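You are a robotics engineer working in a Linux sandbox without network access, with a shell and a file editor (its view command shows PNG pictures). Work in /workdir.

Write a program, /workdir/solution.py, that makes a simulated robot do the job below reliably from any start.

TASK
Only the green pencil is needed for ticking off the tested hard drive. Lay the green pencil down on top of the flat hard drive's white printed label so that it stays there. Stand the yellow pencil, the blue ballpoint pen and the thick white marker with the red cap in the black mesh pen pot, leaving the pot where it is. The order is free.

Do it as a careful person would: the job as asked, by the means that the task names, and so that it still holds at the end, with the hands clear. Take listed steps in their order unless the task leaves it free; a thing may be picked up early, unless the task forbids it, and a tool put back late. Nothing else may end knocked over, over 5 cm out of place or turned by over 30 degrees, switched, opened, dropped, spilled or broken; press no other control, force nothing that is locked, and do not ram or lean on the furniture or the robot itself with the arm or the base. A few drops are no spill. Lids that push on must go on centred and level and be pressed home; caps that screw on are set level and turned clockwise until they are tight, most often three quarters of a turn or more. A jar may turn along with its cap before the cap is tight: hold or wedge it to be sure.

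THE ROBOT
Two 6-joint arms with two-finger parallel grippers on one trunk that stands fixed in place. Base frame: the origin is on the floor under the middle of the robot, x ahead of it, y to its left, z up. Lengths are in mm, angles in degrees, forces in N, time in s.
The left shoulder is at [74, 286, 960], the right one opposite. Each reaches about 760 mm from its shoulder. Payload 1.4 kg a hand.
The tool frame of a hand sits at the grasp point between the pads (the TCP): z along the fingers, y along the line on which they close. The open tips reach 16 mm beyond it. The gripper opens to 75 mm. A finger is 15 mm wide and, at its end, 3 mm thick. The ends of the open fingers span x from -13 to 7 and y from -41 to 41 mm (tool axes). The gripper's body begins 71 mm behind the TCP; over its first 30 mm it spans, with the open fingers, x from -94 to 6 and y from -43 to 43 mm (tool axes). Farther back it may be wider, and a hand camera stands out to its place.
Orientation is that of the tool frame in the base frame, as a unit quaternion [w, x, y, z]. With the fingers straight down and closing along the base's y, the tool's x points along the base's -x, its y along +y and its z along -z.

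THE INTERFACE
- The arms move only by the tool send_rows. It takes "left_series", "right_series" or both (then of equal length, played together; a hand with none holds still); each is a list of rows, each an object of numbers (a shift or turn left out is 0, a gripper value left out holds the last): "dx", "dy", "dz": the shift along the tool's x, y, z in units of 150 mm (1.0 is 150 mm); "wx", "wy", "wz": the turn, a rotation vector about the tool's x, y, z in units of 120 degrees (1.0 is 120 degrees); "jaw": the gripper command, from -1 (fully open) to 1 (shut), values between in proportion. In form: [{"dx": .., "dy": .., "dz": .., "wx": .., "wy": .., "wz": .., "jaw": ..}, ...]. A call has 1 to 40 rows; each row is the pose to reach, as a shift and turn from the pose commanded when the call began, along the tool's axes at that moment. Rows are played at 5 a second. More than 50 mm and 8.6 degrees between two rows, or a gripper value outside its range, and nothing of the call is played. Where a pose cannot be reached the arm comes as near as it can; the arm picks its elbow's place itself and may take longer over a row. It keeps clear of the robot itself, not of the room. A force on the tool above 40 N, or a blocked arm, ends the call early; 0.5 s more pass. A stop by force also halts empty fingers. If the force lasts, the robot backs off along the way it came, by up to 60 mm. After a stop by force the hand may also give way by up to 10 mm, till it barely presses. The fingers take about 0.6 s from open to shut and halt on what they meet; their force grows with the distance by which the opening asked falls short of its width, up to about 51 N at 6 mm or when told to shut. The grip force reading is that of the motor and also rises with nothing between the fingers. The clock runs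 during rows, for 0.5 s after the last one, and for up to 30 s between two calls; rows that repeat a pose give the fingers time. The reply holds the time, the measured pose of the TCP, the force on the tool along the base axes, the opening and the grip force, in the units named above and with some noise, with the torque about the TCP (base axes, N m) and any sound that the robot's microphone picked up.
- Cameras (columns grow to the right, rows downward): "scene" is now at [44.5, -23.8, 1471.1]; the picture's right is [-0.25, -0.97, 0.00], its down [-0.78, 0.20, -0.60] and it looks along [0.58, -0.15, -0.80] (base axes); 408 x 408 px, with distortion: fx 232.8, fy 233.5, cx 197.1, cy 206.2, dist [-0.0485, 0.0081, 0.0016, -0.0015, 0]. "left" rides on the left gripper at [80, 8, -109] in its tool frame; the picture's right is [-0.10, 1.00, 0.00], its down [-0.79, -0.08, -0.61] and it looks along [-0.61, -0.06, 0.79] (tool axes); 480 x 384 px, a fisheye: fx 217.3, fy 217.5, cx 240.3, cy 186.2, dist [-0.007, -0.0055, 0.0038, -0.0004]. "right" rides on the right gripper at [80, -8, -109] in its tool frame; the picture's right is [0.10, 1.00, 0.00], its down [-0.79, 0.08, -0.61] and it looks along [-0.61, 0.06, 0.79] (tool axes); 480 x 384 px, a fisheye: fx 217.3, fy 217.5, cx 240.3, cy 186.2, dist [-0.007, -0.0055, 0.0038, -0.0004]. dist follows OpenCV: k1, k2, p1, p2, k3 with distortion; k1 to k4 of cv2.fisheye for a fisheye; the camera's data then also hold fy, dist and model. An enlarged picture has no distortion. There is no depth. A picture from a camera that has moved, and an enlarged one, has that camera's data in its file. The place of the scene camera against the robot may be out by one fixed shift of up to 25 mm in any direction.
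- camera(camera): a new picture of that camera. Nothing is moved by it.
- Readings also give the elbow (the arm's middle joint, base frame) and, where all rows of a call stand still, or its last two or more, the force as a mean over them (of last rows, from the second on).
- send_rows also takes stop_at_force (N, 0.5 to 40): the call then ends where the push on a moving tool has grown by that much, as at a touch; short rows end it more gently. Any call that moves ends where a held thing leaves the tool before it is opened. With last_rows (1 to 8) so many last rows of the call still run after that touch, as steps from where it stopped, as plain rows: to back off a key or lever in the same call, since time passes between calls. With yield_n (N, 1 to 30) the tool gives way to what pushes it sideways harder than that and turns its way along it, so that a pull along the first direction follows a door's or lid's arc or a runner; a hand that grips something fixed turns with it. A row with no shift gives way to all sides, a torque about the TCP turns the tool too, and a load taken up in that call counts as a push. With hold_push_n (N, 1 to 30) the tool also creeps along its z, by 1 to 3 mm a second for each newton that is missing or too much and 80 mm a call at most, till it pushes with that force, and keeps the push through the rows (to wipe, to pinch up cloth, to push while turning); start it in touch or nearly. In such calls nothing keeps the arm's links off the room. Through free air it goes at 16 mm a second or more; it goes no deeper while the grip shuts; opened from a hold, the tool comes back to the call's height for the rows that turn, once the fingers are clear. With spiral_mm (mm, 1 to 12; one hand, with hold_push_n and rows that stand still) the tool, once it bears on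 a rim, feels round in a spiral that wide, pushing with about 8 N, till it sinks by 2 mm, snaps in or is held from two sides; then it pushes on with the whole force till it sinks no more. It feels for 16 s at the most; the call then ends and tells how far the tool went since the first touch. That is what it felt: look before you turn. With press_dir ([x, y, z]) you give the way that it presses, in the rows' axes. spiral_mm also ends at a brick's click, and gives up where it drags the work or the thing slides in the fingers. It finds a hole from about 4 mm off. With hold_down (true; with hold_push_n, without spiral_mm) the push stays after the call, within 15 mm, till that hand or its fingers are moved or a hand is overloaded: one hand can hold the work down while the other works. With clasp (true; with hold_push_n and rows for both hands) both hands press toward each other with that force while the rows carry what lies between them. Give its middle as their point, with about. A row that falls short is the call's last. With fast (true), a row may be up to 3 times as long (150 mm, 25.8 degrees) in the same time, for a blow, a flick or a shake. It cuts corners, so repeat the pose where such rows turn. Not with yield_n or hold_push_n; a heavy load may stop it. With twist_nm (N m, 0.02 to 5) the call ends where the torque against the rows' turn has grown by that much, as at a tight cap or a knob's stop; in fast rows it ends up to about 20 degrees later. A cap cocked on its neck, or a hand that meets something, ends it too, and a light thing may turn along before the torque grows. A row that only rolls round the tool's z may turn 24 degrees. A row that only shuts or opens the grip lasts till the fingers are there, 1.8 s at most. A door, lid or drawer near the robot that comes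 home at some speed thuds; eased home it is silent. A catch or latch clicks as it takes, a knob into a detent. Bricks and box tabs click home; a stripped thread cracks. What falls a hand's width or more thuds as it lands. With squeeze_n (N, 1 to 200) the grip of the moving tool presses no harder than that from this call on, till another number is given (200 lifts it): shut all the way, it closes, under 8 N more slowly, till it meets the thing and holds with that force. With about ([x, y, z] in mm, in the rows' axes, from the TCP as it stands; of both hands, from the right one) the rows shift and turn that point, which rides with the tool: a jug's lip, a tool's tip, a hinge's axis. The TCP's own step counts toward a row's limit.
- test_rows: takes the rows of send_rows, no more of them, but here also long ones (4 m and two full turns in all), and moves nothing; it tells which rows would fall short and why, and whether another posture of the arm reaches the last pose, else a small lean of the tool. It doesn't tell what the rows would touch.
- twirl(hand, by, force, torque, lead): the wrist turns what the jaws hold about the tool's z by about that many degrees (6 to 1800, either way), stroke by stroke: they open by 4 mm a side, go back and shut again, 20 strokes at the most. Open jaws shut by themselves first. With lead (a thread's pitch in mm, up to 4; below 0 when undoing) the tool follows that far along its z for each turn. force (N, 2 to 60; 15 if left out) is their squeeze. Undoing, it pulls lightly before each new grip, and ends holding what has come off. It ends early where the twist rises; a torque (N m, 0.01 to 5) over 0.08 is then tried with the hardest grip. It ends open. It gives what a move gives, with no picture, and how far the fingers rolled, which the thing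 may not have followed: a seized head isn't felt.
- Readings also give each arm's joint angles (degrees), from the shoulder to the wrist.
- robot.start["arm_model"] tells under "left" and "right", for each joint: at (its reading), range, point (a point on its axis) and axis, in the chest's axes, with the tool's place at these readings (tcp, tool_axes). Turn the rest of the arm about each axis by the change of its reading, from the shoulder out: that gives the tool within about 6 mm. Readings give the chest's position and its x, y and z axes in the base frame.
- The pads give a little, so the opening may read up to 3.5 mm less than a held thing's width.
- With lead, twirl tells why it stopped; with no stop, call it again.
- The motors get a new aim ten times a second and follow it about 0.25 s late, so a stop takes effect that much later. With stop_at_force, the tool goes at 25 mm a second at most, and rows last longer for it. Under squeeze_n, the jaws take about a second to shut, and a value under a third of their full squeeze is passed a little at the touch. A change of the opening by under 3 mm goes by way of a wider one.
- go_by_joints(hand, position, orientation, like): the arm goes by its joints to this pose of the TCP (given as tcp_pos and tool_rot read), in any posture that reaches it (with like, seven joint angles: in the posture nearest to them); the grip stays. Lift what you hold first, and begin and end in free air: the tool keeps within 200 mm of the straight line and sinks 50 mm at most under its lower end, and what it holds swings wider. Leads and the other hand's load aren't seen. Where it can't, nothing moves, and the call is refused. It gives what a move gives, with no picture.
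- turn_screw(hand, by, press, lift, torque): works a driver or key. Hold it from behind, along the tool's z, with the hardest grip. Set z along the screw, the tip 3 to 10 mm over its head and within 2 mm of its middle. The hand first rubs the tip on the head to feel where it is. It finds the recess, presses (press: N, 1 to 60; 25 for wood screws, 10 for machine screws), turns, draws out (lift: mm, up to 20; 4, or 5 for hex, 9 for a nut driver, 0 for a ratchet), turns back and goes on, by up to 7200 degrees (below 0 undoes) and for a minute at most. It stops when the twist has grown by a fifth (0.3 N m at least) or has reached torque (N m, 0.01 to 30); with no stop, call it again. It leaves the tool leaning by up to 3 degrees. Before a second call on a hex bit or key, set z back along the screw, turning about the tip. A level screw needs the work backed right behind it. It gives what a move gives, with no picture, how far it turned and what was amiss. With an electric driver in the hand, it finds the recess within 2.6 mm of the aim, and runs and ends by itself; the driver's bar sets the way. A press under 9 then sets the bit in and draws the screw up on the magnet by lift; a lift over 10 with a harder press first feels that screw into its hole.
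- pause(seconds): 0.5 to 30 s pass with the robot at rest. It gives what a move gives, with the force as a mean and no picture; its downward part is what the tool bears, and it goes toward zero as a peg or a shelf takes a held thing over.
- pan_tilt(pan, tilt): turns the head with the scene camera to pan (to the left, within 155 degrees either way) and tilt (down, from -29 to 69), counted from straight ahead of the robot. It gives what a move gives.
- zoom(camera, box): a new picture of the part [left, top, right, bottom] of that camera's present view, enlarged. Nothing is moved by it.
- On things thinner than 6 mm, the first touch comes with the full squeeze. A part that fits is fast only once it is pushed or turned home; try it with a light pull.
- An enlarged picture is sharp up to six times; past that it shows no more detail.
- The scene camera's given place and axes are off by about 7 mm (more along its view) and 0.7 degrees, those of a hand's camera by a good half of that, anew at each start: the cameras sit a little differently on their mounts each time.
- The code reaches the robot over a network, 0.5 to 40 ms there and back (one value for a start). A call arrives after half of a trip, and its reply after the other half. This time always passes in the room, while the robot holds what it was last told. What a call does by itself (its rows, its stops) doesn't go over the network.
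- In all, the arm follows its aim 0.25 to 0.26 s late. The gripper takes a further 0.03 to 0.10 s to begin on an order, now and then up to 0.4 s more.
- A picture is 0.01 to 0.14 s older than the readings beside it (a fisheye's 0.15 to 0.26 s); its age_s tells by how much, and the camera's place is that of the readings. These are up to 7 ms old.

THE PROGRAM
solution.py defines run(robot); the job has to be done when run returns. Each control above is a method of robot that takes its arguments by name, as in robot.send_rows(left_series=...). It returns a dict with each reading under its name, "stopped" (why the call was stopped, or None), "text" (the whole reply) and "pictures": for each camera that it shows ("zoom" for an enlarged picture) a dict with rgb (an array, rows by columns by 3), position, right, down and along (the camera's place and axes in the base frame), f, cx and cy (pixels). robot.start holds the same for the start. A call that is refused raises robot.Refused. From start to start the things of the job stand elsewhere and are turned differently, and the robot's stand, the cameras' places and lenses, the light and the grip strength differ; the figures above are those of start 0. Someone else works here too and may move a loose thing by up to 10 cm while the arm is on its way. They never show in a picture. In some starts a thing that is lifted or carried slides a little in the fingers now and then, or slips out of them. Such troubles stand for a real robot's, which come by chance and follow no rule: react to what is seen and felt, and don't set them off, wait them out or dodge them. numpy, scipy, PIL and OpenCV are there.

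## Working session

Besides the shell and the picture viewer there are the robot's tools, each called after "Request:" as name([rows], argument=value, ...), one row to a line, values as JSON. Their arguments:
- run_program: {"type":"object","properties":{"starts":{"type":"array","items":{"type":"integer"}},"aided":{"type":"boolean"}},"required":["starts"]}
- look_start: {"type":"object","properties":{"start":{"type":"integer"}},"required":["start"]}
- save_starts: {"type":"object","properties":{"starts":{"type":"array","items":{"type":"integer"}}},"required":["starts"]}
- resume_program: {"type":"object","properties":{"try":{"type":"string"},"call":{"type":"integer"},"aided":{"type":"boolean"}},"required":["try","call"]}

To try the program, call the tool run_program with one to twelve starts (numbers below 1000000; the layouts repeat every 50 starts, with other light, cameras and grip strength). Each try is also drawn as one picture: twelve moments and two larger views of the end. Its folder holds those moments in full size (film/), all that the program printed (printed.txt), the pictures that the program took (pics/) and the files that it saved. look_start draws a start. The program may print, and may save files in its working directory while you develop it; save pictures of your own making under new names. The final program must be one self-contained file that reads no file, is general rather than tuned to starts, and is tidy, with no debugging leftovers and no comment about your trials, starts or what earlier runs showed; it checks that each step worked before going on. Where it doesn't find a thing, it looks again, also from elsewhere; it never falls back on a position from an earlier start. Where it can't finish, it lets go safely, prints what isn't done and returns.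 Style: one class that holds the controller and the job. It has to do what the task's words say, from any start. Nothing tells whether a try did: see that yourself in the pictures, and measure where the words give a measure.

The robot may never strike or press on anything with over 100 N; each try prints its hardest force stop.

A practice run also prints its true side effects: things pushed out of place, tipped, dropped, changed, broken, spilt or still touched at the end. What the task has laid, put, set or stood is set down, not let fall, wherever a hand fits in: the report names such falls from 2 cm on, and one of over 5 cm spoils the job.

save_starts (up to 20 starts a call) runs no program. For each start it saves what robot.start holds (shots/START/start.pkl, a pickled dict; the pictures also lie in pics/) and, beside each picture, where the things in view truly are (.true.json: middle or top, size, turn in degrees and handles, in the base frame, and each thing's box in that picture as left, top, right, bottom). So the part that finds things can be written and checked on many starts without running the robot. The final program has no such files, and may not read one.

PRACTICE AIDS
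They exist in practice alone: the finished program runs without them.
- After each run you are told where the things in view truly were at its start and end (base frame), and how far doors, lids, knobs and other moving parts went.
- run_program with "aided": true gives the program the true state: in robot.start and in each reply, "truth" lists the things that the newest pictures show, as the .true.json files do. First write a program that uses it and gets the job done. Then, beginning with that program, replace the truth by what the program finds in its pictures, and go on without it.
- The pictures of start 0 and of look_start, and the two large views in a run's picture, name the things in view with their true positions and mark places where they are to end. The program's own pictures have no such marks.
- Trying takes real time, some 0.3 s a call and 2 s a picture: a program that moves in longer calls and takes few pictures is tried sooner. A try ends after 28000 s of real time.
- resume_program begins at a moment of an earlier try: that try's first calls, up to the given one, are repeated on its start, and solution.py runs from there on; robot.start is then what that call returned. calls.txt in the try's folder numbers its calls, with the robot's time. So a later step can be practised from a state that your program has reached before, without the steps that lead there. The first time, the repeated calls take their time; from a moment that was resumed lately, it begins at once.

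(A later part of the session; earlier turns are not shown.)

```bash
cd /workdir
python3 - <<'E'
import pickle,cv2,numpy as np
rows=[]
for key,c in(('tipsleft','zoom'),('tipsright','zoom'),('pot','zoom'),('zviewright','zoom'),('zviewleft','zoom')):
    r=[]
    for s in(1,2,8,15,24,28):
        k=pickle.load(open(f'runs/007_start{s}/keep.pkl','rb'))
        r.append(cv2.resize(k[key]['pictures'][c]['rgb'][:,:,::-1],(270,270),interpolation=cv2.INTER_AREA))
    rows.append(np.hstack(r))
cv2.imwrite('view/a.png',np.vstack(rows))
E
```

```text
(no output)
```

View /workdir/view/a.png

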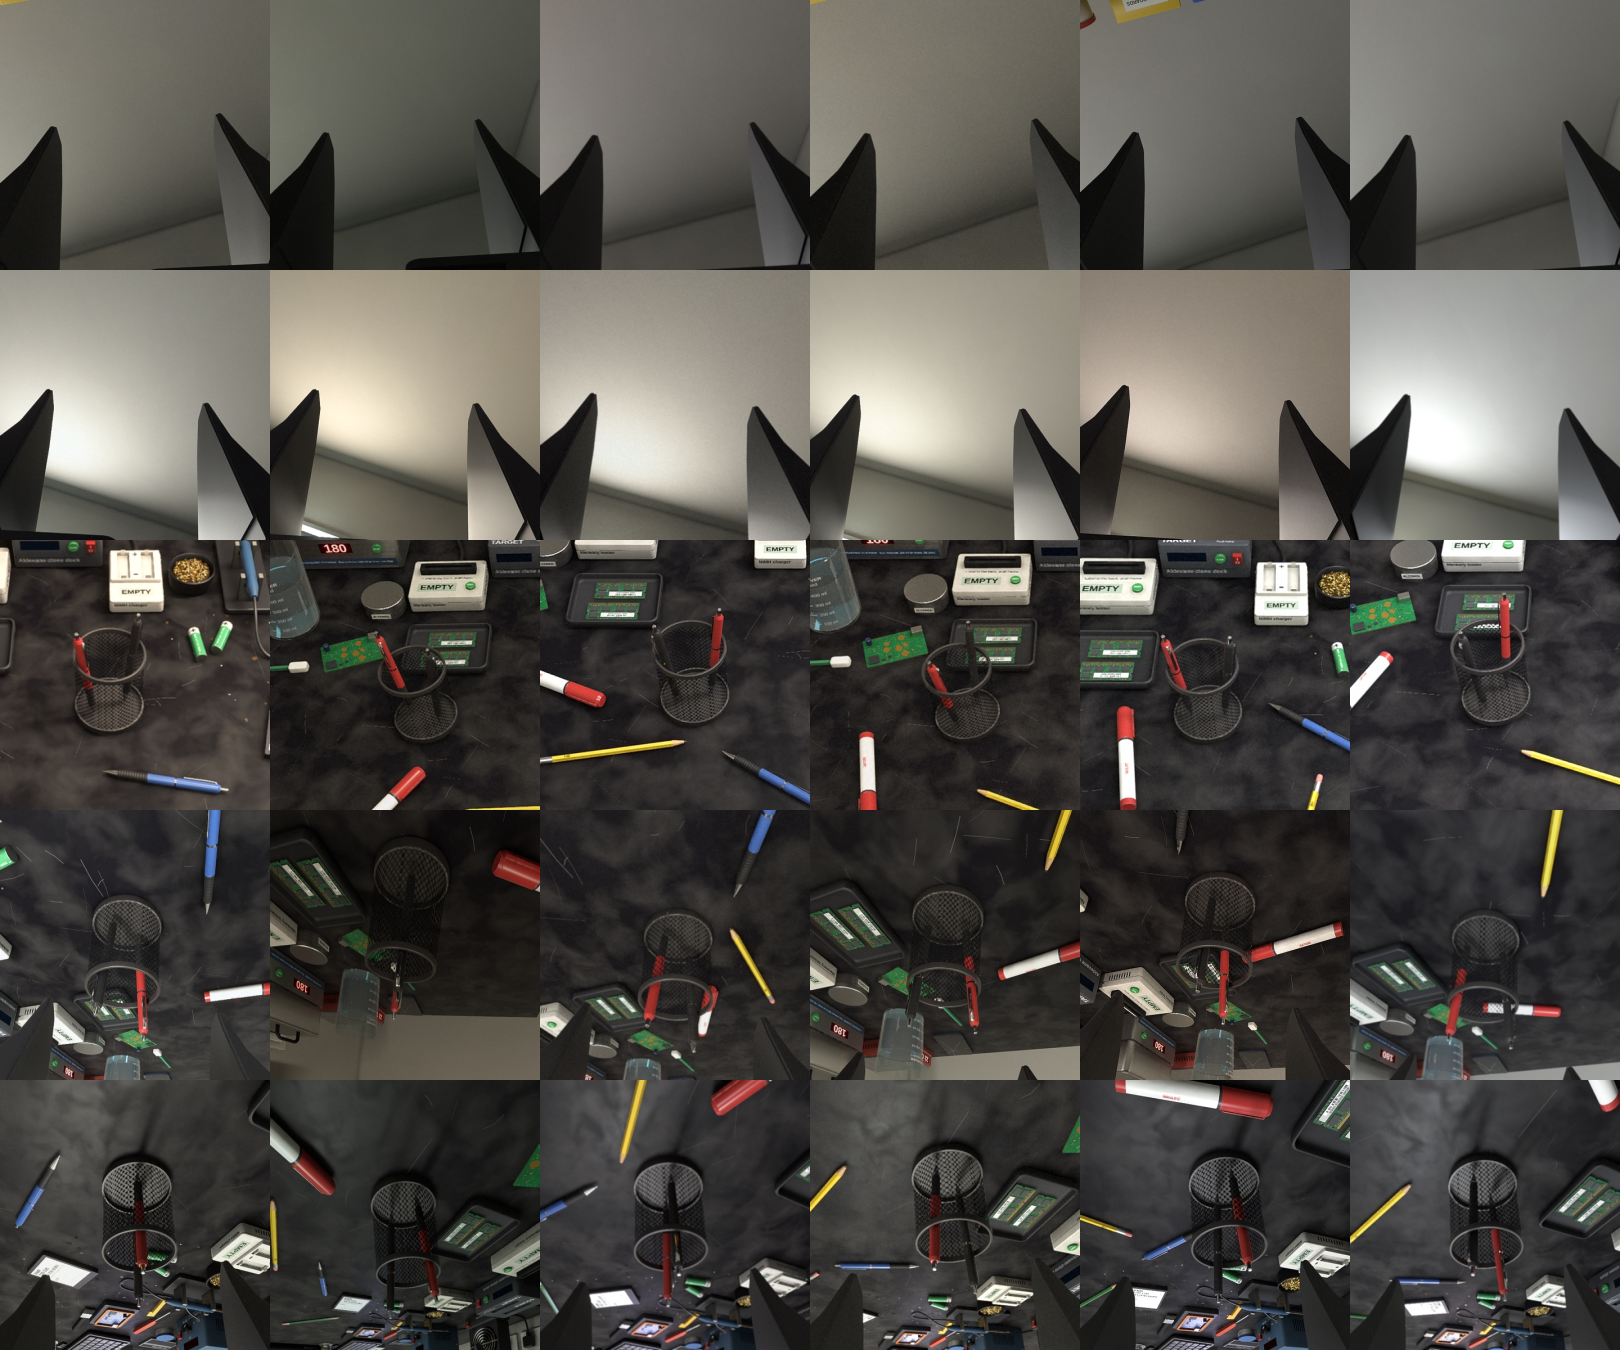

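```bash
cd /workdir; mkdir -p src; cat > src/10_geometry.py <<'E'

# ---------------------------------------------------------------- geometry


def unit(v):
    v = np.asarray(v, float)
    return v / np.maximum(np.linalg.norm(v, axis=-1, keepdims=True), 1e-9)


def level(azimuth):
    """Horizontal unit vector(s) at an azimuth in degrees."""
    a = np.radians(azimuth)
    return np.stack([np.cos(a), np.sin(a), np.zeros_like(a)], -1)


def bearing(v):
    return np.degrees(np.arctan2(v[..., 1], v[..., 0]))


def turn(rotvec):
    """Rotation matrix (or matrices) of a rotation vector in degrees."""
    return Rotation.from_rotvec(np.asarray(rotvec, float), degrees=True).as_matrix()


def rotvec(matrix):
    return Rotation.from_matrix(matrix).as_rotvec(degrees=True)


def apply(matrix, v):
    return np.einsum("...ij,...j->...i", matrix, v)


def tool_axes(azimuth, tilt):
    """Tool whose fingers lean from straight down toward an azimuth, with the camera on the other side."""
    t = np.radians(tilt)[..., None]
    z = np.sin(t) * level(azimuth) - np.cos(t) * UP
    x = -np.cos(t) * level(azimuth) - np.sin(t) * UP
    return np.stack([x, np.cross(z, x), z], -1)


def combinations(*values):
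    """All combinations of the given values, as one flat array for each."""
    return [g.ravel() for g in np.meshgrid(*[np.asarray(v, float) for v in values], indexing="ij")]


def forward(hand, q):
    """TCP, tool axes and (elbow, wrist pitch joint, wrist centre, wrist yaw axis) for joint angles q."""
    a = np.radians(q)[..., None]
    out = level(q[..., 0])

    def pitched(angle):
        return np.cos(angle) * out - np.sin(angle) * UP

    fore = a[..., 1, :] + a[..., 2, :] - np.pi / 2
    pitch = fore + a[..., 3, :]
    elbow = ARM_BASE[hand] + SHOULDER * out + UPPER_ARM * pitched(a[..., 1, :] - np.pi / 2)
    knuckle = elbow + FOREARM * pitched(fore - FOREARM_BEND)
    wrist = knuckle + WRIST_LINK * pitched(pitch)
    z = np.cos(a[..., 4, :]) * pitched(pitch) + np.sin(a[..., 4, :]) * np.cross(UP, out)
    yaw_axis = pitched(pitch + np.pi / 2)
    x = np.cos(a[..., 5, :]) * yaw_axis + np.sin(a[..., 5, :]) * np.cross(z, yaw_axis)
    axes = np.stack([x, np.cross(z, x), z], -1)
    return wrist + apply(axes, WRIST_TO_TCP), axes, (elbow, knuckle, wrist, yaw_axis)


def inverse(hand, tcp, axes):
    """Joint angles for a pose, and the degrees left to the nearest joint limit (below 0: out of reach)."""
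    x, z = axes[..., 0], axes[..., 2]
    wrist = tcp - apply(axes, WRIST_TO_TCP) - ARM_BASE[hand]
    out = level(bearing(wrist))
    pitch = np.arctan2(-z[..., 2], (z * out).sum(-1))
    pitch = pitch + 2 * np.pi * (pitch < -np.pi / 2)
    ahead = (wrist * out).sum(-1) - SHOULDER - WRIST_LINK * np.cos(pitch)
    above = wrist[..., 2] + WRIST_LINK * np.sin(pitch)
    span = np.hypot(ahead, above)

    def corner(a, b, opposite):
        return np.arccos(np.clip((a * a + b * b - opposite * opposite) / (2 * a * b), -1, 1))

    shoulder = np.arctan2(ahead, above) - corner(UPPER_ARM, span, FOREARM)
    elbow = np.pi - corner(UPPER_ARM, FOREARM, span) + FOREARM_BEND
    yaw_axis = -np.sin(pitch)[..., None] * out - np.cos(pitch)[..., None] * UP
    yaw = np.arcsin(np.clip((z * np.cross(UP, out)).sum(-1), -1, 1))
    roll = np.arctan2((x * np.cross(z, yaw_axis)).sum(-1), (x * yaw_axis).sum(-1))
    q = np.degrees(np.stack([np.radians(bearing(wrist)), shoulder, elbow,
                             pitch - shoulder - elbow + np.pi / 2, yaw, roll], -1))
    return q, np.minimum(q - JOINT_RANGE[:, 0], JOINT_RANGE[:, 1] - q).min(-1)
E
cat > src/20_pictures.py <<'E'


# ---------------------------------------------------------------- pictures
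# A view is a picture's dict with "axes" (columns: right, down, along) and "position" in the map's frame.


def as_view(picture):
    axes = np.array([picture["right"], picture["down"], picture["along"]], float).T
    return dict(picture, axes=Rotation.from_matrix(axes).as_matrix(), position=np.array(picture["position"], float))


def project(view, points):
    """Pixels (column, row) of points."""
    local = (points - view["position"]) @ view["axes"]
    x, y, z = local[..., 0], local[..., 1], local[..., 2]
    k = view.get("dist")
    if view.get("model") == "fisheye":
        r = np.hypot(x, y) + 1e-9
        angle = np.arctan2(r, z)
        a2 = angle * angle
        scale = angle * (1 + a2 * (k[0] + a2 * (k[1] + a2 * (k[2] + a2 * k[3])))) / r
        u, v = x * scale, y * scale
    else:
        u, v = x / np.maximum(z, 1e-3), y / np.maximum(z, 1e-3)
        if k is not None:
            r2 = u * u + v * v
            scale = 1 + r2 * (k[0] + r2 * (k[1] + r2 * k[4]))
            u, v = (u * scale + 2 * k[2] * u * v + k[3] * (r2 + 2 * u * u),
                    v * scale + k[2] * (r2 + 2 * v * v) + 2 * k[3] * u * v)
    return np.stack([view["cx"] + view["f"] * u, view["cy"] + view.get("fy", view["f"]) * v], -1)


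def in_picture(view, points, border=2):
    size = np.array(view["rgb"].shape[1::-1])
    pixels = project(view, points)
    ahead = unit(points - view["position"]) @ view["axes"][:, 2] > np.cos(np.radians(FIELD_OF_VIEW))
    return ahead & (pixels >= border).all(-1) & (pixels <= size - 1 - border).all(-1)


def sample(image, pixels):
    """Bilinear values of an image at an array of pixels of any shape; 0 outside."""
    flat = pixels.reshape(-1, 2).astype(np.float32)
    grid = np.concatenate([flat, np.zeros((-len(flat) % 1024, 2), np.float32)]).reshape(-1, 1024, 2)
    values = cv2.remap(image, grid, None, cv2.INTER_LINEAR)
    return values.reshape((-1,) + image.shape[2:])[:len(flat)].reshape(pixels.shape[:-1] + image.shape[2:])


def on_plane(origin, rays, height):
    return origin + rays * ((height - origin[2]) / rays[..., 2:])


def blur(image, sigma):
    return cv2.GaussianBlur(image, (0, 0), sigma)


def map_points(height, step=1):
    """The map's grid at a height: rows run along x and columns along y."""
    x, y = np.meshgrid(np.arange(0, MAP_SIZE[0], step), np.arange(0, MAP_SIZE[1], step), indexing="ij")
    return np.stack([x + MAP_CORNER[0], y + MAP_CORNER[1], np.full(x.shape, float(height))], -1)


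def mosaic(views, layer, height, step=1):
    """Blends layer(view) of several views into one top view of the plane at a height."""
    points = map_points(height, step)
    total, weights = 0.0, 1e-6
    for view in views:
        seen = in_picture(view, points)
        weight = cv2.distanceTransform(seen.astype(np.uint8), cv2.DIST_L2, 3)[..., None].clip(0, 200) ** 2
        total = total + weight * sample(layer(view), project(view, points)).reshape(seen.shape + (-1,))
        weights = weights + weight
    return (total / weights).astype(np.float32)


def log_grey(view):
    return np.log(view["rgb"].astype(np.float32).mean(-1) + 8)


def grain(image, valid):
    """The fine pattern of a top view, at even contrast."""
    mask = valid.astype(np.float32)

    def smooth(values, sigma):
        return blur(values * mask, sigma) / (blur(mask, sigma) + 1e-4)

    band = smooth(image, 1.5) - smooth(image, 6)
    return band / np.sqrt(smooth(band * band, 6) + 1e-4) * mask


def match_grain(view, hidden, bench, reach, half):
    """Pairs of (ray in the view's own axes, point on the bench) from patches that the view shares with the map."""
    points = map_points(BENCH_Z)
    pixels = project(view, points)
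    distance = np.linalg.norm(points - view["position"], axis=-1)
    valid = in_picture(view, points) & (sample(hidden, pixels) == 0)
    valid &= distance < GRAZING * (view["position"][2] - BENCH_Z)
    pattern = grain(sample(log_grey(view), pixels), valid)
    whole = cv2.blur(valid.astype(np.float32), (2 * half, 2 * half)) > 0.85
    bench = np.pad(bench, reach)
    seen, found = [], []
    for i in range(half, MAP_SIZE[0] - half, half):
        for j in range(half, MAP_SIZE[1] - half, half):
            if not whole[i, j]:
                continue
            fit = cv2.matchTemplate(bench[i - half:i + half + 2 * reach + 1, j - half:j + half + 2 * reach + 1],
                                    pattern[i - half:i + half + 1, j - half:j + half + 1], cv2.TM_CCORR_NORMED)
            a, b = np.unravel_index(np.argmax(fit), fit.shape)
            if 0 < a < 2 * reach and 0 < b < 2 * reach and fit[a, b] > 0.35:
                shift = [a - reach + peak_offset(fit[a - 1:a + 2, b]), b - reach + peak_offset(fit[a, b - 1:b + 2]), 0]
                seen.append(points[i, j])
                found.append(points[i, j] + shift)
    seen, found = np.reshape(seen, (-1, 3)), np.reshape(found, (-1, 3))
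    if reach > 5 and len(seen) >= 6:
        _, agree = cv2.estimateAffine2D(seen[:, :2].astype(np.float32), found[:, :2].astype(np.float32),
                                        ransacReprojThreshold=6 if reach > 20 else 4)
        seen, found = seen[agree.ravel() > 0], found[agree.ravel() > 0]
    return (seen - view["position"]) @ view["axes"], found


def peak_offset(three):
    return 0.5 * (three[0] - three[2]) / (three[0] - 2 * three[1] + three[2] - 1e-9)


def moved(view, pivot, change):
    """The view after a turn (first three numbers) about a pivot and a shift (last three)."""
    spin = turn(change[:3])
    return dict(view, axes=spin @ view["axes"], position=pivot + spin @ (view["position"] - pivot) + change[3:])


def register(view, hidden, bench, pivot, doubt):
    """Turn about the pivot and shift that fit a hand's view to the map, with the pairs used; None if none does."""
    change = np.zeros(6)
    for reach, half in ((doubt, 22), (10, 16), (4, 16)):
        rays, points = match_grain(moved(view, pivot, change), hidden, bench, reach, half)
        if len(rays) < 6:
            return None

        def misfit(x):
            trial = moved(view, pivot, x)
            gap = on_plane(trial["position"], rays @ trial["axes"].T, BENCH_Z) - points
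            return np.concatenate([gap[:, :2].ravel(), x[:3] / doubt * 10, x[3:] / doubt * 2])

        result = least_squares(misfit, change, loss="cauchy", f_scale=3 if reach > 10 else 0.8)
        change = result.x
    good = np.linalg.norm(result.fun[:-6].reshape(-1, 2), axis=1) < 1.2
    return (change, rays, points) if good.sum() >= 20 and good.mean() > 0.25 else None


def finger_tip(view, guess):
    """Pixel of the dark fingertip near a guess, against a light background; None if it does not stand out."""
    left, top = np.round(guess).astype(int) - 40
    window = blur(view["rgb"].astype(np.float32).mean(-1), 0.7)[max(top, 0):top + 90, max(left, 0):left + 80]
    back, finger = np.median(window[:10]), np.percentile(window, 3)
    _, labels = cv2.connectedComponents((window < (back + finger) / 2).astype(np.uint8))
    rows, columns = np.nonzero(labels == np.bincount(labels[-1], minlength=2)[1:].argmax() + 1)
    if back < 1.5 * finger + 8 or not 200 < len(rows) < 2500 or rows.min() < 10:
        return None
    end = rows < rows.min() + 5
    return np.array([columns[end].mean() + max(left, 0), rows[end].mean() - 2.8 + max(top, 0)])
E
cat > src/00_head.py <<'E'
"""Stands three pens in the mesh pot and lays the green pencil on the hard drive's label."""

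import cv2
import numpy as np
from scipy import ndimage
from scipy.optimize import least_squares
from scipy.spatial.transform import Rotation

UP = np.array([0.0, 0.0, 1.0])

# The arms. Joints: base turn, shoulder, elbow, wrist pitch, wrist yaw, roll.
ARM_BASE = {"left": np.array([60.0, 300.0, 960.0]), "right": np.array([60.0, -300.0, 960.0])}
SHOULDER, UPPER_ARM, FOREARM, WRIST_LINK = 20.0, 264.0, 252.2, 74.0
FOREARM_BEND = np.radians(13.76)
WRIST_TO_TCP = np.array([44.0, 0.0, 166.3])
JOINT_RANGE = np.array([[-140, 140], [-88, 118], [30, 175], [-88, 88], [-88, 88], [-118, 118]], float)

# The map: a top view of the bench at 1 mm a pixel.
BENCH_Z = 760.0
MAP_CORNER, MAP_SIZE = np.array([270.0, -600.0]), (580, 1220)
FIELD_OF_VIEW = 60.0
GRAZING = 2.6
E
cat > dev/lib.py <<'E'
import glob,pickle,sys,time,os
for f in sorted(glob.glob('/workdir/src/*.py')): exec(compile(open(f).read(),f,'exec'))
np.set_printoptions(precision=1,suppress=True,linewidth=200)
STARTS=[1,2,5,8,14,15,19,24,27,28]
def rd(r,h):
    w,x,y,z=r[h+'_tool_rot']; return np.array(r[h+'_tcp_pos']),Rotation.from_quat([x,y,z,w]).as_matrix()
def truths(k):
    T={}
    for r in k.values():
        for t in r.get('truth',[]):
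            if 'centre' in t: T[(t['name'],tuple(t['centre']))]=t
    T=list(T.values()); o={}
    pc=sorted([t for t in T if t['name']=='pencil'],key=lambda t:t['centre'][1]); o['green'],o['yellow']=pc[0],pc[-1]
    for t in T:
        if t['name']=='pen' and t['centre'][2]<800:o['blue']=t
        if t['name']=='pen' and t['tilt']==83:o['red']=t
        if t['name']=='pen' and t['tilt']==91:o['black']=t
        if t['name']=='marker pen':o['marker']=t
        if t['name']=='pen pot':o['pot']=t
        if t['name']=='hard drive':o['drive']=t
    return o
gam=lambda i,g=0.6:(255*(np.clip(i,0,255)/255.)**g).astype(np.uint8)[:,:,::-1].copy()
E
cat > dev/t_tips.py <<'E'
exec(open('dev/lib.py').read())
A=[]
for s in STARTS:
    k=pickle.load(open(f'runs/007_start{s}/keep.pkl','rb'))
    for h in('left','right'):
        v=as_view(k['tips'+h]['pictures']['zoom']); p,R=rd(k['park'],h); w=k['park'][h+'_gripper_width']
        tips=p+np.array([[3,sg*(w/2+1.5),16] for sg in(-1,1)])@R.T
        px=np.array([finger_tip(v,g) for g in project(v,tips)])
        r=least_squares(lambda d:(project(dict(v,position=v['position']+R@d),tips)-px).ravel(),np.zeros(3))
        print(s,h,w,(v['position']-p)@R,r.x,r.fun); A.append(r.x)
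A=np.array(A);print(A[::2].mean(0),A[1::2].mean(0),A.std(0),A.mean(0))
E
python3 dev/t_tips.py
```

```text
Traceback (most recent call last):
  File "/workdir/dev/t_tips.py", line 8, in <module>
    px=np.array([finger_tip(v,g) for g in project(v,tips)])
ValueError: setting an array element with a sequence. The requested array has an inhomogeneous shape after 1 dimensions. The detected shape was (2,) + inhomogeneous part.
```

```bash
cd /workdir; cat > dev/t_tips2.py <<'E'
exec(open('dev/lib.py').read())
rows=[]
for h in('left','right'):
  for j in(0,1):
    r=[]
    for s in STARTS:
        k=pickle.load(open(f'runs/007_start{s}/keep.pkl','rb'))
        v=as_view(k['tips'+h]['pictures']['zoom']); p,R=rd(k['park'],h); w=k['park'][h+'_gripper_width']
        tips=p+np.array([[3,sg*(w/2+1.5),16] for sg in(-1,1)])@R.T
        g=project(v,tips)[j]; t=finger_tip(v,g)
        l,tp=np.round(g).astype(int)-40
        im=cv2.resize(gam(v['rgb'][tp:tp+90,l:l+80]),None,fx=2,fy=2,interpolation=cv2.INTER_NEAREST)
        if t is not None: cv2.circle(im,tuple(((t-[l,tp])*2+.5).round().astype(int).tolist()),1,(0,0,255),-1)
        r.append(im)
    rows.append(np.hstack(r))
print(v['f'],v['cx'],v['cy'])
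cv2.imwrite('view/a.png',np.vstack(rows))
E
python3 dev/t_tips2.py
```

```text
534.1 240.8 290.0
```

View /workdir/view/a.png

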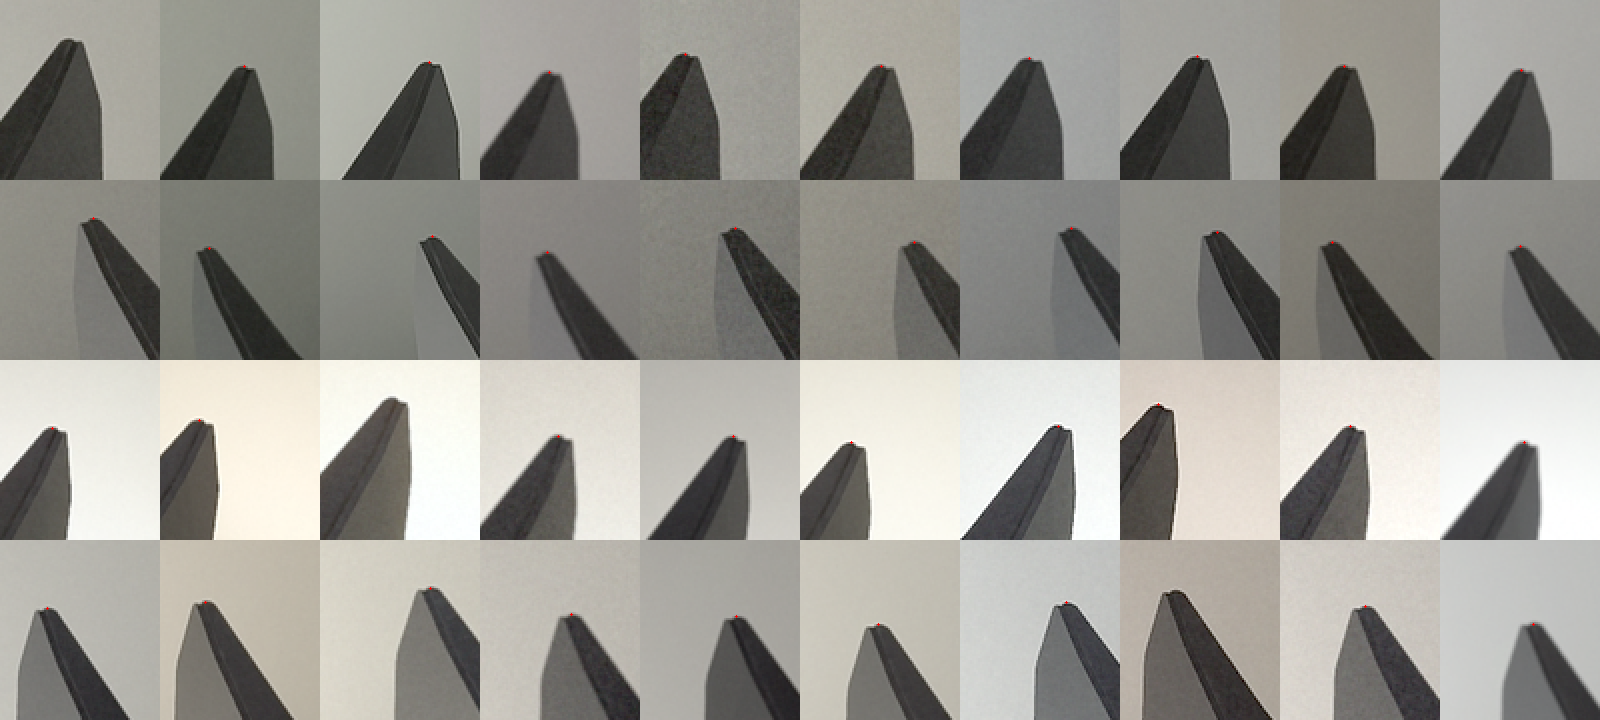

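```bash
cd /workdir; python3 - <<'E'
import re
p='src/20_pictures.py'; s=open(p).read()
a=s.index('def finger_tip'); s=s[:a]+'''def finger_tip(view, guess):
    """Pixel of the dark fingertip near a guess, against a light background; None if it does not stand out."""
    left, top = np.maximum(np.round(guess).astype(int) - 55, 0)
    window = blur(view["rgb"].astype(np.float32).mean(-1), 0.7)[top:top + 120, left:left + 110]
    back, finger = np.median(window[:10]), np.percentile(window, 2)
    _, labels = cv2.connectedComponents((window < (back + finger) / 2).astype(np.uint8))
    rows, columns = np.nonzero(labels == np.bincount(labels[-1], minlength=2)[1:].argmax() + 1)
    if back < 1.4 * finger + 6 or len(rows) < 150 or rows.min() < 10:
        return None
    end = rows < rows.min() + 5
    if np.ptp(columns[end]) > 20:
        return None
    return np.array([left + columns[end].mean(), top + rows[end].mean() - 2.8])
'''
open(p,'w').write(s)
E
python3 dev/t_tips.py
```

```text
1 left 75.1 [  80.     7.7 -108.6] [-7.2 -0.8  1.2] [ 0.1  1.  -0.1 -1. ]
1 right 75.1 [  79.8   -8.5 -109.8] [-0.2  4.4 -2.6] [-0.   0.1  0.  -0.1]
2 left 75.0 [  77.9    7.7 -107.4] [ 2.9  2.3 -8.9] [ 0.   0.1 -0.  -0.1]
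2 right 75.0 [  79.6   -8.2 -108.5] [-2.2  5.5 -0.9] [-0.   0.3  0.  -0.3]
5 left 75.0 [  80.     8.3 -109.3] [-2.3 -4.4 -1.3] [-0.1 -1.1  0.1  1. ]
5 right 75.0 [  79.7   -8.4 -109. ] [-8.9 -0.6  4.9] [-0.1  1.2  0.1 -1.3]
8 left 74.9 [  79.9    7.4 -109.4] [-0.8  1.6 -1.2] [ 0.   0.5 -0.  -0.4]
8 right 74.9 [  79.8   -7.  -108.9] [-2.3 -0.3  2.5] [ 0.1 -0.8 -0.1  0.8]
14 left 75.0 [  79.5    8.2 -109.6] [-9.2  0.6  8. ] [-0.  -0.2  0.   0.2]
14 right 75.0 [  79.6   -8.8 -108.5] [-1.2 -1.7  0.7] [ 0.  -0.4 -0.   0.4]
15 left 75.1 [  79.7    7.7 -109.3] [-5.6 -2.7  5.5] [ 0.   0.1 -0.  -0.1]
15 right 75.1 [  79.7   -6.9 -109.3] [-2.9  2.2  5.8] [ 0. -0. -0.  0.]
19 left 75.1 [  79.9    7.7 -108.6] [-8.1 -2.   6.5] [-0.1 -1.5  0.1  1.4]
19 right 75.1 [  79.3   -8.  -110.4] [-3.3 -2.5  0.7] [ 0.1 -1.1 -0.1  1.2]
24 left 75.0 [  80.     7.9 -109. ] [-5.3 -1.3  2.3] [-0.  -0.5  0.   0.4]
24 right 75.0 [  79.9   -8.3 -109. ] [-4.9  5.1  0.3] [-0.1  0.8  0.1 -0.8]
27 left 75.1 [  80.     7.9 -108.8] [-0.8  3.  -3.5] [-0.1 -0.8  0.1  0.7]
27 right 75.1 [  79.4   -8.2 -110.2] [-3.1  0.7  1.4] [ 0.1 -0.8 -0.1  0.8]
28 left 75.0 [  79.6    7.5 -108.9] [-1.3 -0.2 -1.3] [-0.1 -0.9  0.1  0.9]
28 right 75.0 [  79.5   -7.8 -110. ] [-0.9 -1.   2. ] [-0.   0.3  0.  -0.4]
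[-3.8 -0.4  0.7] [-3.   1.2  1.5] [3.1 2.6 3.8] [-3.4  0.4  1.1]
```

```bash
cd /workdir; cat >> src/00_head.py <<'E'

# The hand, in tool axes. A finger's outline is given as (z, least x, greatest x, thickness).
TIP_CORNER = np.array([5.5, 1.8, 16.0])
FINGER = np.array([[16, -10, 6, 3], [0, -16, 7, 7], [-20, -30, 7, 13], [-40, -52, 7, 20], [-62, -92, 7, 28]], float)
E
cat >> src/20_pictures.py <<'E'


def own_hand_mask(view, tcp, axes, opening):
    """The pixels of a hand's view that its own fingers and body cover."""
    mask = np.zeros(view["rgb"].shape[:2], np.uint8)
    parts = [[[x, side * (opening / 2 + y), z + 2] for z, low, high, thick in FINGER[i:i + 2]
              for x in (low - 2, high + 2) for y in (-3, thick + 3)] for side in (-1, 1) for i in range(4)]
    parts.append([[x, y, z] for x in (-94, 10) for y in np.linspace(-75, 75, 7) for z in (-60, -100)])
    for part in parts:
        outline = project(view, tcp + np.array(part) @ axes.T).clip(-3000, 3000)
        cv2.fillConvexPoly(mask, cv2.convexHull(outline.astype(np.int32)), 1)
    return mask


def level_camera(position, looks):
    """The turn of the scene camera that makes its map agree best with registered hand views."""
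    def misfit(x):
        gaps = [x[:2] / 0.7]
        for i, (view, rays, points) in enumerate(looks):
            trial = moved(view, view["position"], x[2 + 6 * i:8 + 6 * i])
            mapped = on_plane(position, (points - position) @ turn([x[0], x[1], 0]).T, BENCH_Z)
            gaps.append((on_plane(trial["position"], rays @ trial["axes"].T, BENCH_Z) - mapped)[:, :2].ravel())
        return np.concatenate(gaps)

    x = least_squares(misfit, np.zeros(2 + 6 * len(looks)), loss="cauchy", f_scale=0.6).x
    return turn([x[0], x[1], 0])
E
cat > dev/t_strips.py <<'E'
exec(open('dev/lib.py').read())
out={}
for s in STARTS:
    k=pickle.load(open(f'runs/007_start{s}/keep.pkl','rb')); T=truths(k)
    tiles=[as_view(k[n]['pictures']['zoom']) for n in k if n.startswith('tile')]
    t0=time.time()
    g=mosaic(tiles,log_grey,BENCH_Z)[...,0]; bench=grain(g,g>0)
    looks=[]
    for h in('left','right'):
        if 'view'+h not in k: continue
        v=as_view(k['view'+h]['pictures'][h]); p,R=rd(k['pose'+h],h)
        o=register(v,own_hand_mask(v,p,R,75),bench,p,60)
        if o is None: print('fail',s,h); continue
        looks.append((moved(v,p,o[0]),o[1],o[2])); print(s,h,o[0],len(o[1]))
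    C=tiles[0]['position']
    print('   tilt',[np.round(rotvec(level_camera(C,l)),2).tolist() for l in ([looks[0]],[looks[-1]],looks)],len(tiles),round(time.time()-t0,1))
    Q=level_camera(C,looks)
    out[s]=dict(T=T,Q=Q,tiles=tiles,pot=as_view(k['pot']['pictures']['zoom']))
pickle.dump(out,open('dev/survey.pkl','wb'))
rows=[]
for s,o in out.items():
    tiles=[dict(v,axes=o['Q']@v['axes']) for v in o['tiles']]
    m=mosaic(tiles,lambda v:v['rgb'].astype(np.float32),765)
    r=[]
    for n in('yellow','green','blue','marker'):
        t=o['T'][n]; d=level(t['yaw']); e=np.cross(UP,d)
        a,b=np.meshgrid(np.arange(-100,100,.5),np.arange(-32,32,.5))
        P=np.array(t['centre'])+a[...,None]*d+b[...,None]*e
        r.append(gam(sample(m,(P[...,:2]-MAP_CORNER)[...,::-1]),0.8))
    rows.append(np.hstack(r))
cv2.imwrite('view/a.png',np.vstack(rows))
E
python3 dev/t_strips.py
```

```text
1 left [ 0.2  2.2  0.3  1.9 34.4  2.2] 498
1 right [-1.1  2.   3.1 -4.  19.6  0.6] 521
   tilt [[-0.79, 0.06, 0.0], [0.12, -0.09, 0.0], [-0.12, -0.07, 0.0]] 10 3.3
2 left [  0.1   0.6   2.4 -25.6 -11.2  -8.9] 303
2 right [ -1.7  -1.6   1.9 -15.8 -15.3   0.2] 218
   tilt [[-0.19, -0.14, 0.0], [1.27, -0.08, 0.0], [-0.02, -0.14, 0.0]] 10 2.5
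5 left [-0.5 -1.8  0.5 -1.2 -0.9 -1.1] 339
5 right [ 0.   0.8  1.8 12.8  3.5 -3.4] 258
   tilt [[0.34, -0.45, 0.0], [1.12, -0.04, 0.0], [0.66, -0.48, 0.0]] 10 2.8
8 left [-0.4  1.3  2.8  9.6 -8.2  1.8] 468
8 right [ -2.7   3.   -1.4  12.5 -25.9  -6.8] 472
   tilt [[-0.09, 0.29, 0.0], [0.03, -0.52, 0.0], [0.05, -0.09, 0.0]] 10 3.2
14 left [ 0.6 -1.3 -0.5 -1.3  9.8  3.5] 450
14 right [ -1.2   7.4  -3.5 -10.9  -3.4 -16.5] 461
   tilt [[-0.63, 0.54, 0.0], [-0.37, 0.39, 0.0], [-0.53, 0.45, 0.0]] 10 3.0
15 left [ -0.2  -1.2  -3.3 -12.7 -27.8  -8.6] 415
15 right [  0.4   1.3  -1.2 -14.9 -15.3  -6.1] 480
   tilt [[0.23, -0.11, 0.0], [0.54, -0.47, 0.0], [0.41, -0.27, 0.0]] 10 3.0
19 left [ 1.  -1.2 -1.   6.2 19.3  1.5] 407
19 right [-1.3 -2.1  0.4  9.1 15.7 -0.5] 625
   tilt [[-1.02, -0.89, 0.0], [-0.8, -1.04, 0.0], [-0.9, -0.99, 0.0]] 10 3.1
24 left [ 0.2  1.1 -4.3 -8.1 10.6 -4.5] 443
24 right [  0.7  -1.   -1.2 -16.9  17.5   1.5] 597
   tilt [[-0.25, -0.14, 0.0], [-0.39, 0.19, 0.0], [-0.33, -0.02, 0.0]] 10 3.0
27 left [ 1.6  2.1 -2.7 14.8  9.6 -2.8] 365
27 right [-2.6  0.6 -0.4 17.5  4.4 -6.3] 459
   tilt [[0.26, 0.49, 0.0], [-0.36, 0.17, 0.0], [0.1, 0.5, 0.0]] 10 3.0
28 left [ 0.1  0.5  0.5 13.4  1.4  3.2] 386
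28 right [ -1.1   3.1  -0.8  14.9 -16.   -5.8] 432
   tilt [[-0.24, 0.24, 0.0], [0.35, 0.12, 0.0], [0.03, 0.11, 0.0]] 10 3.0
```

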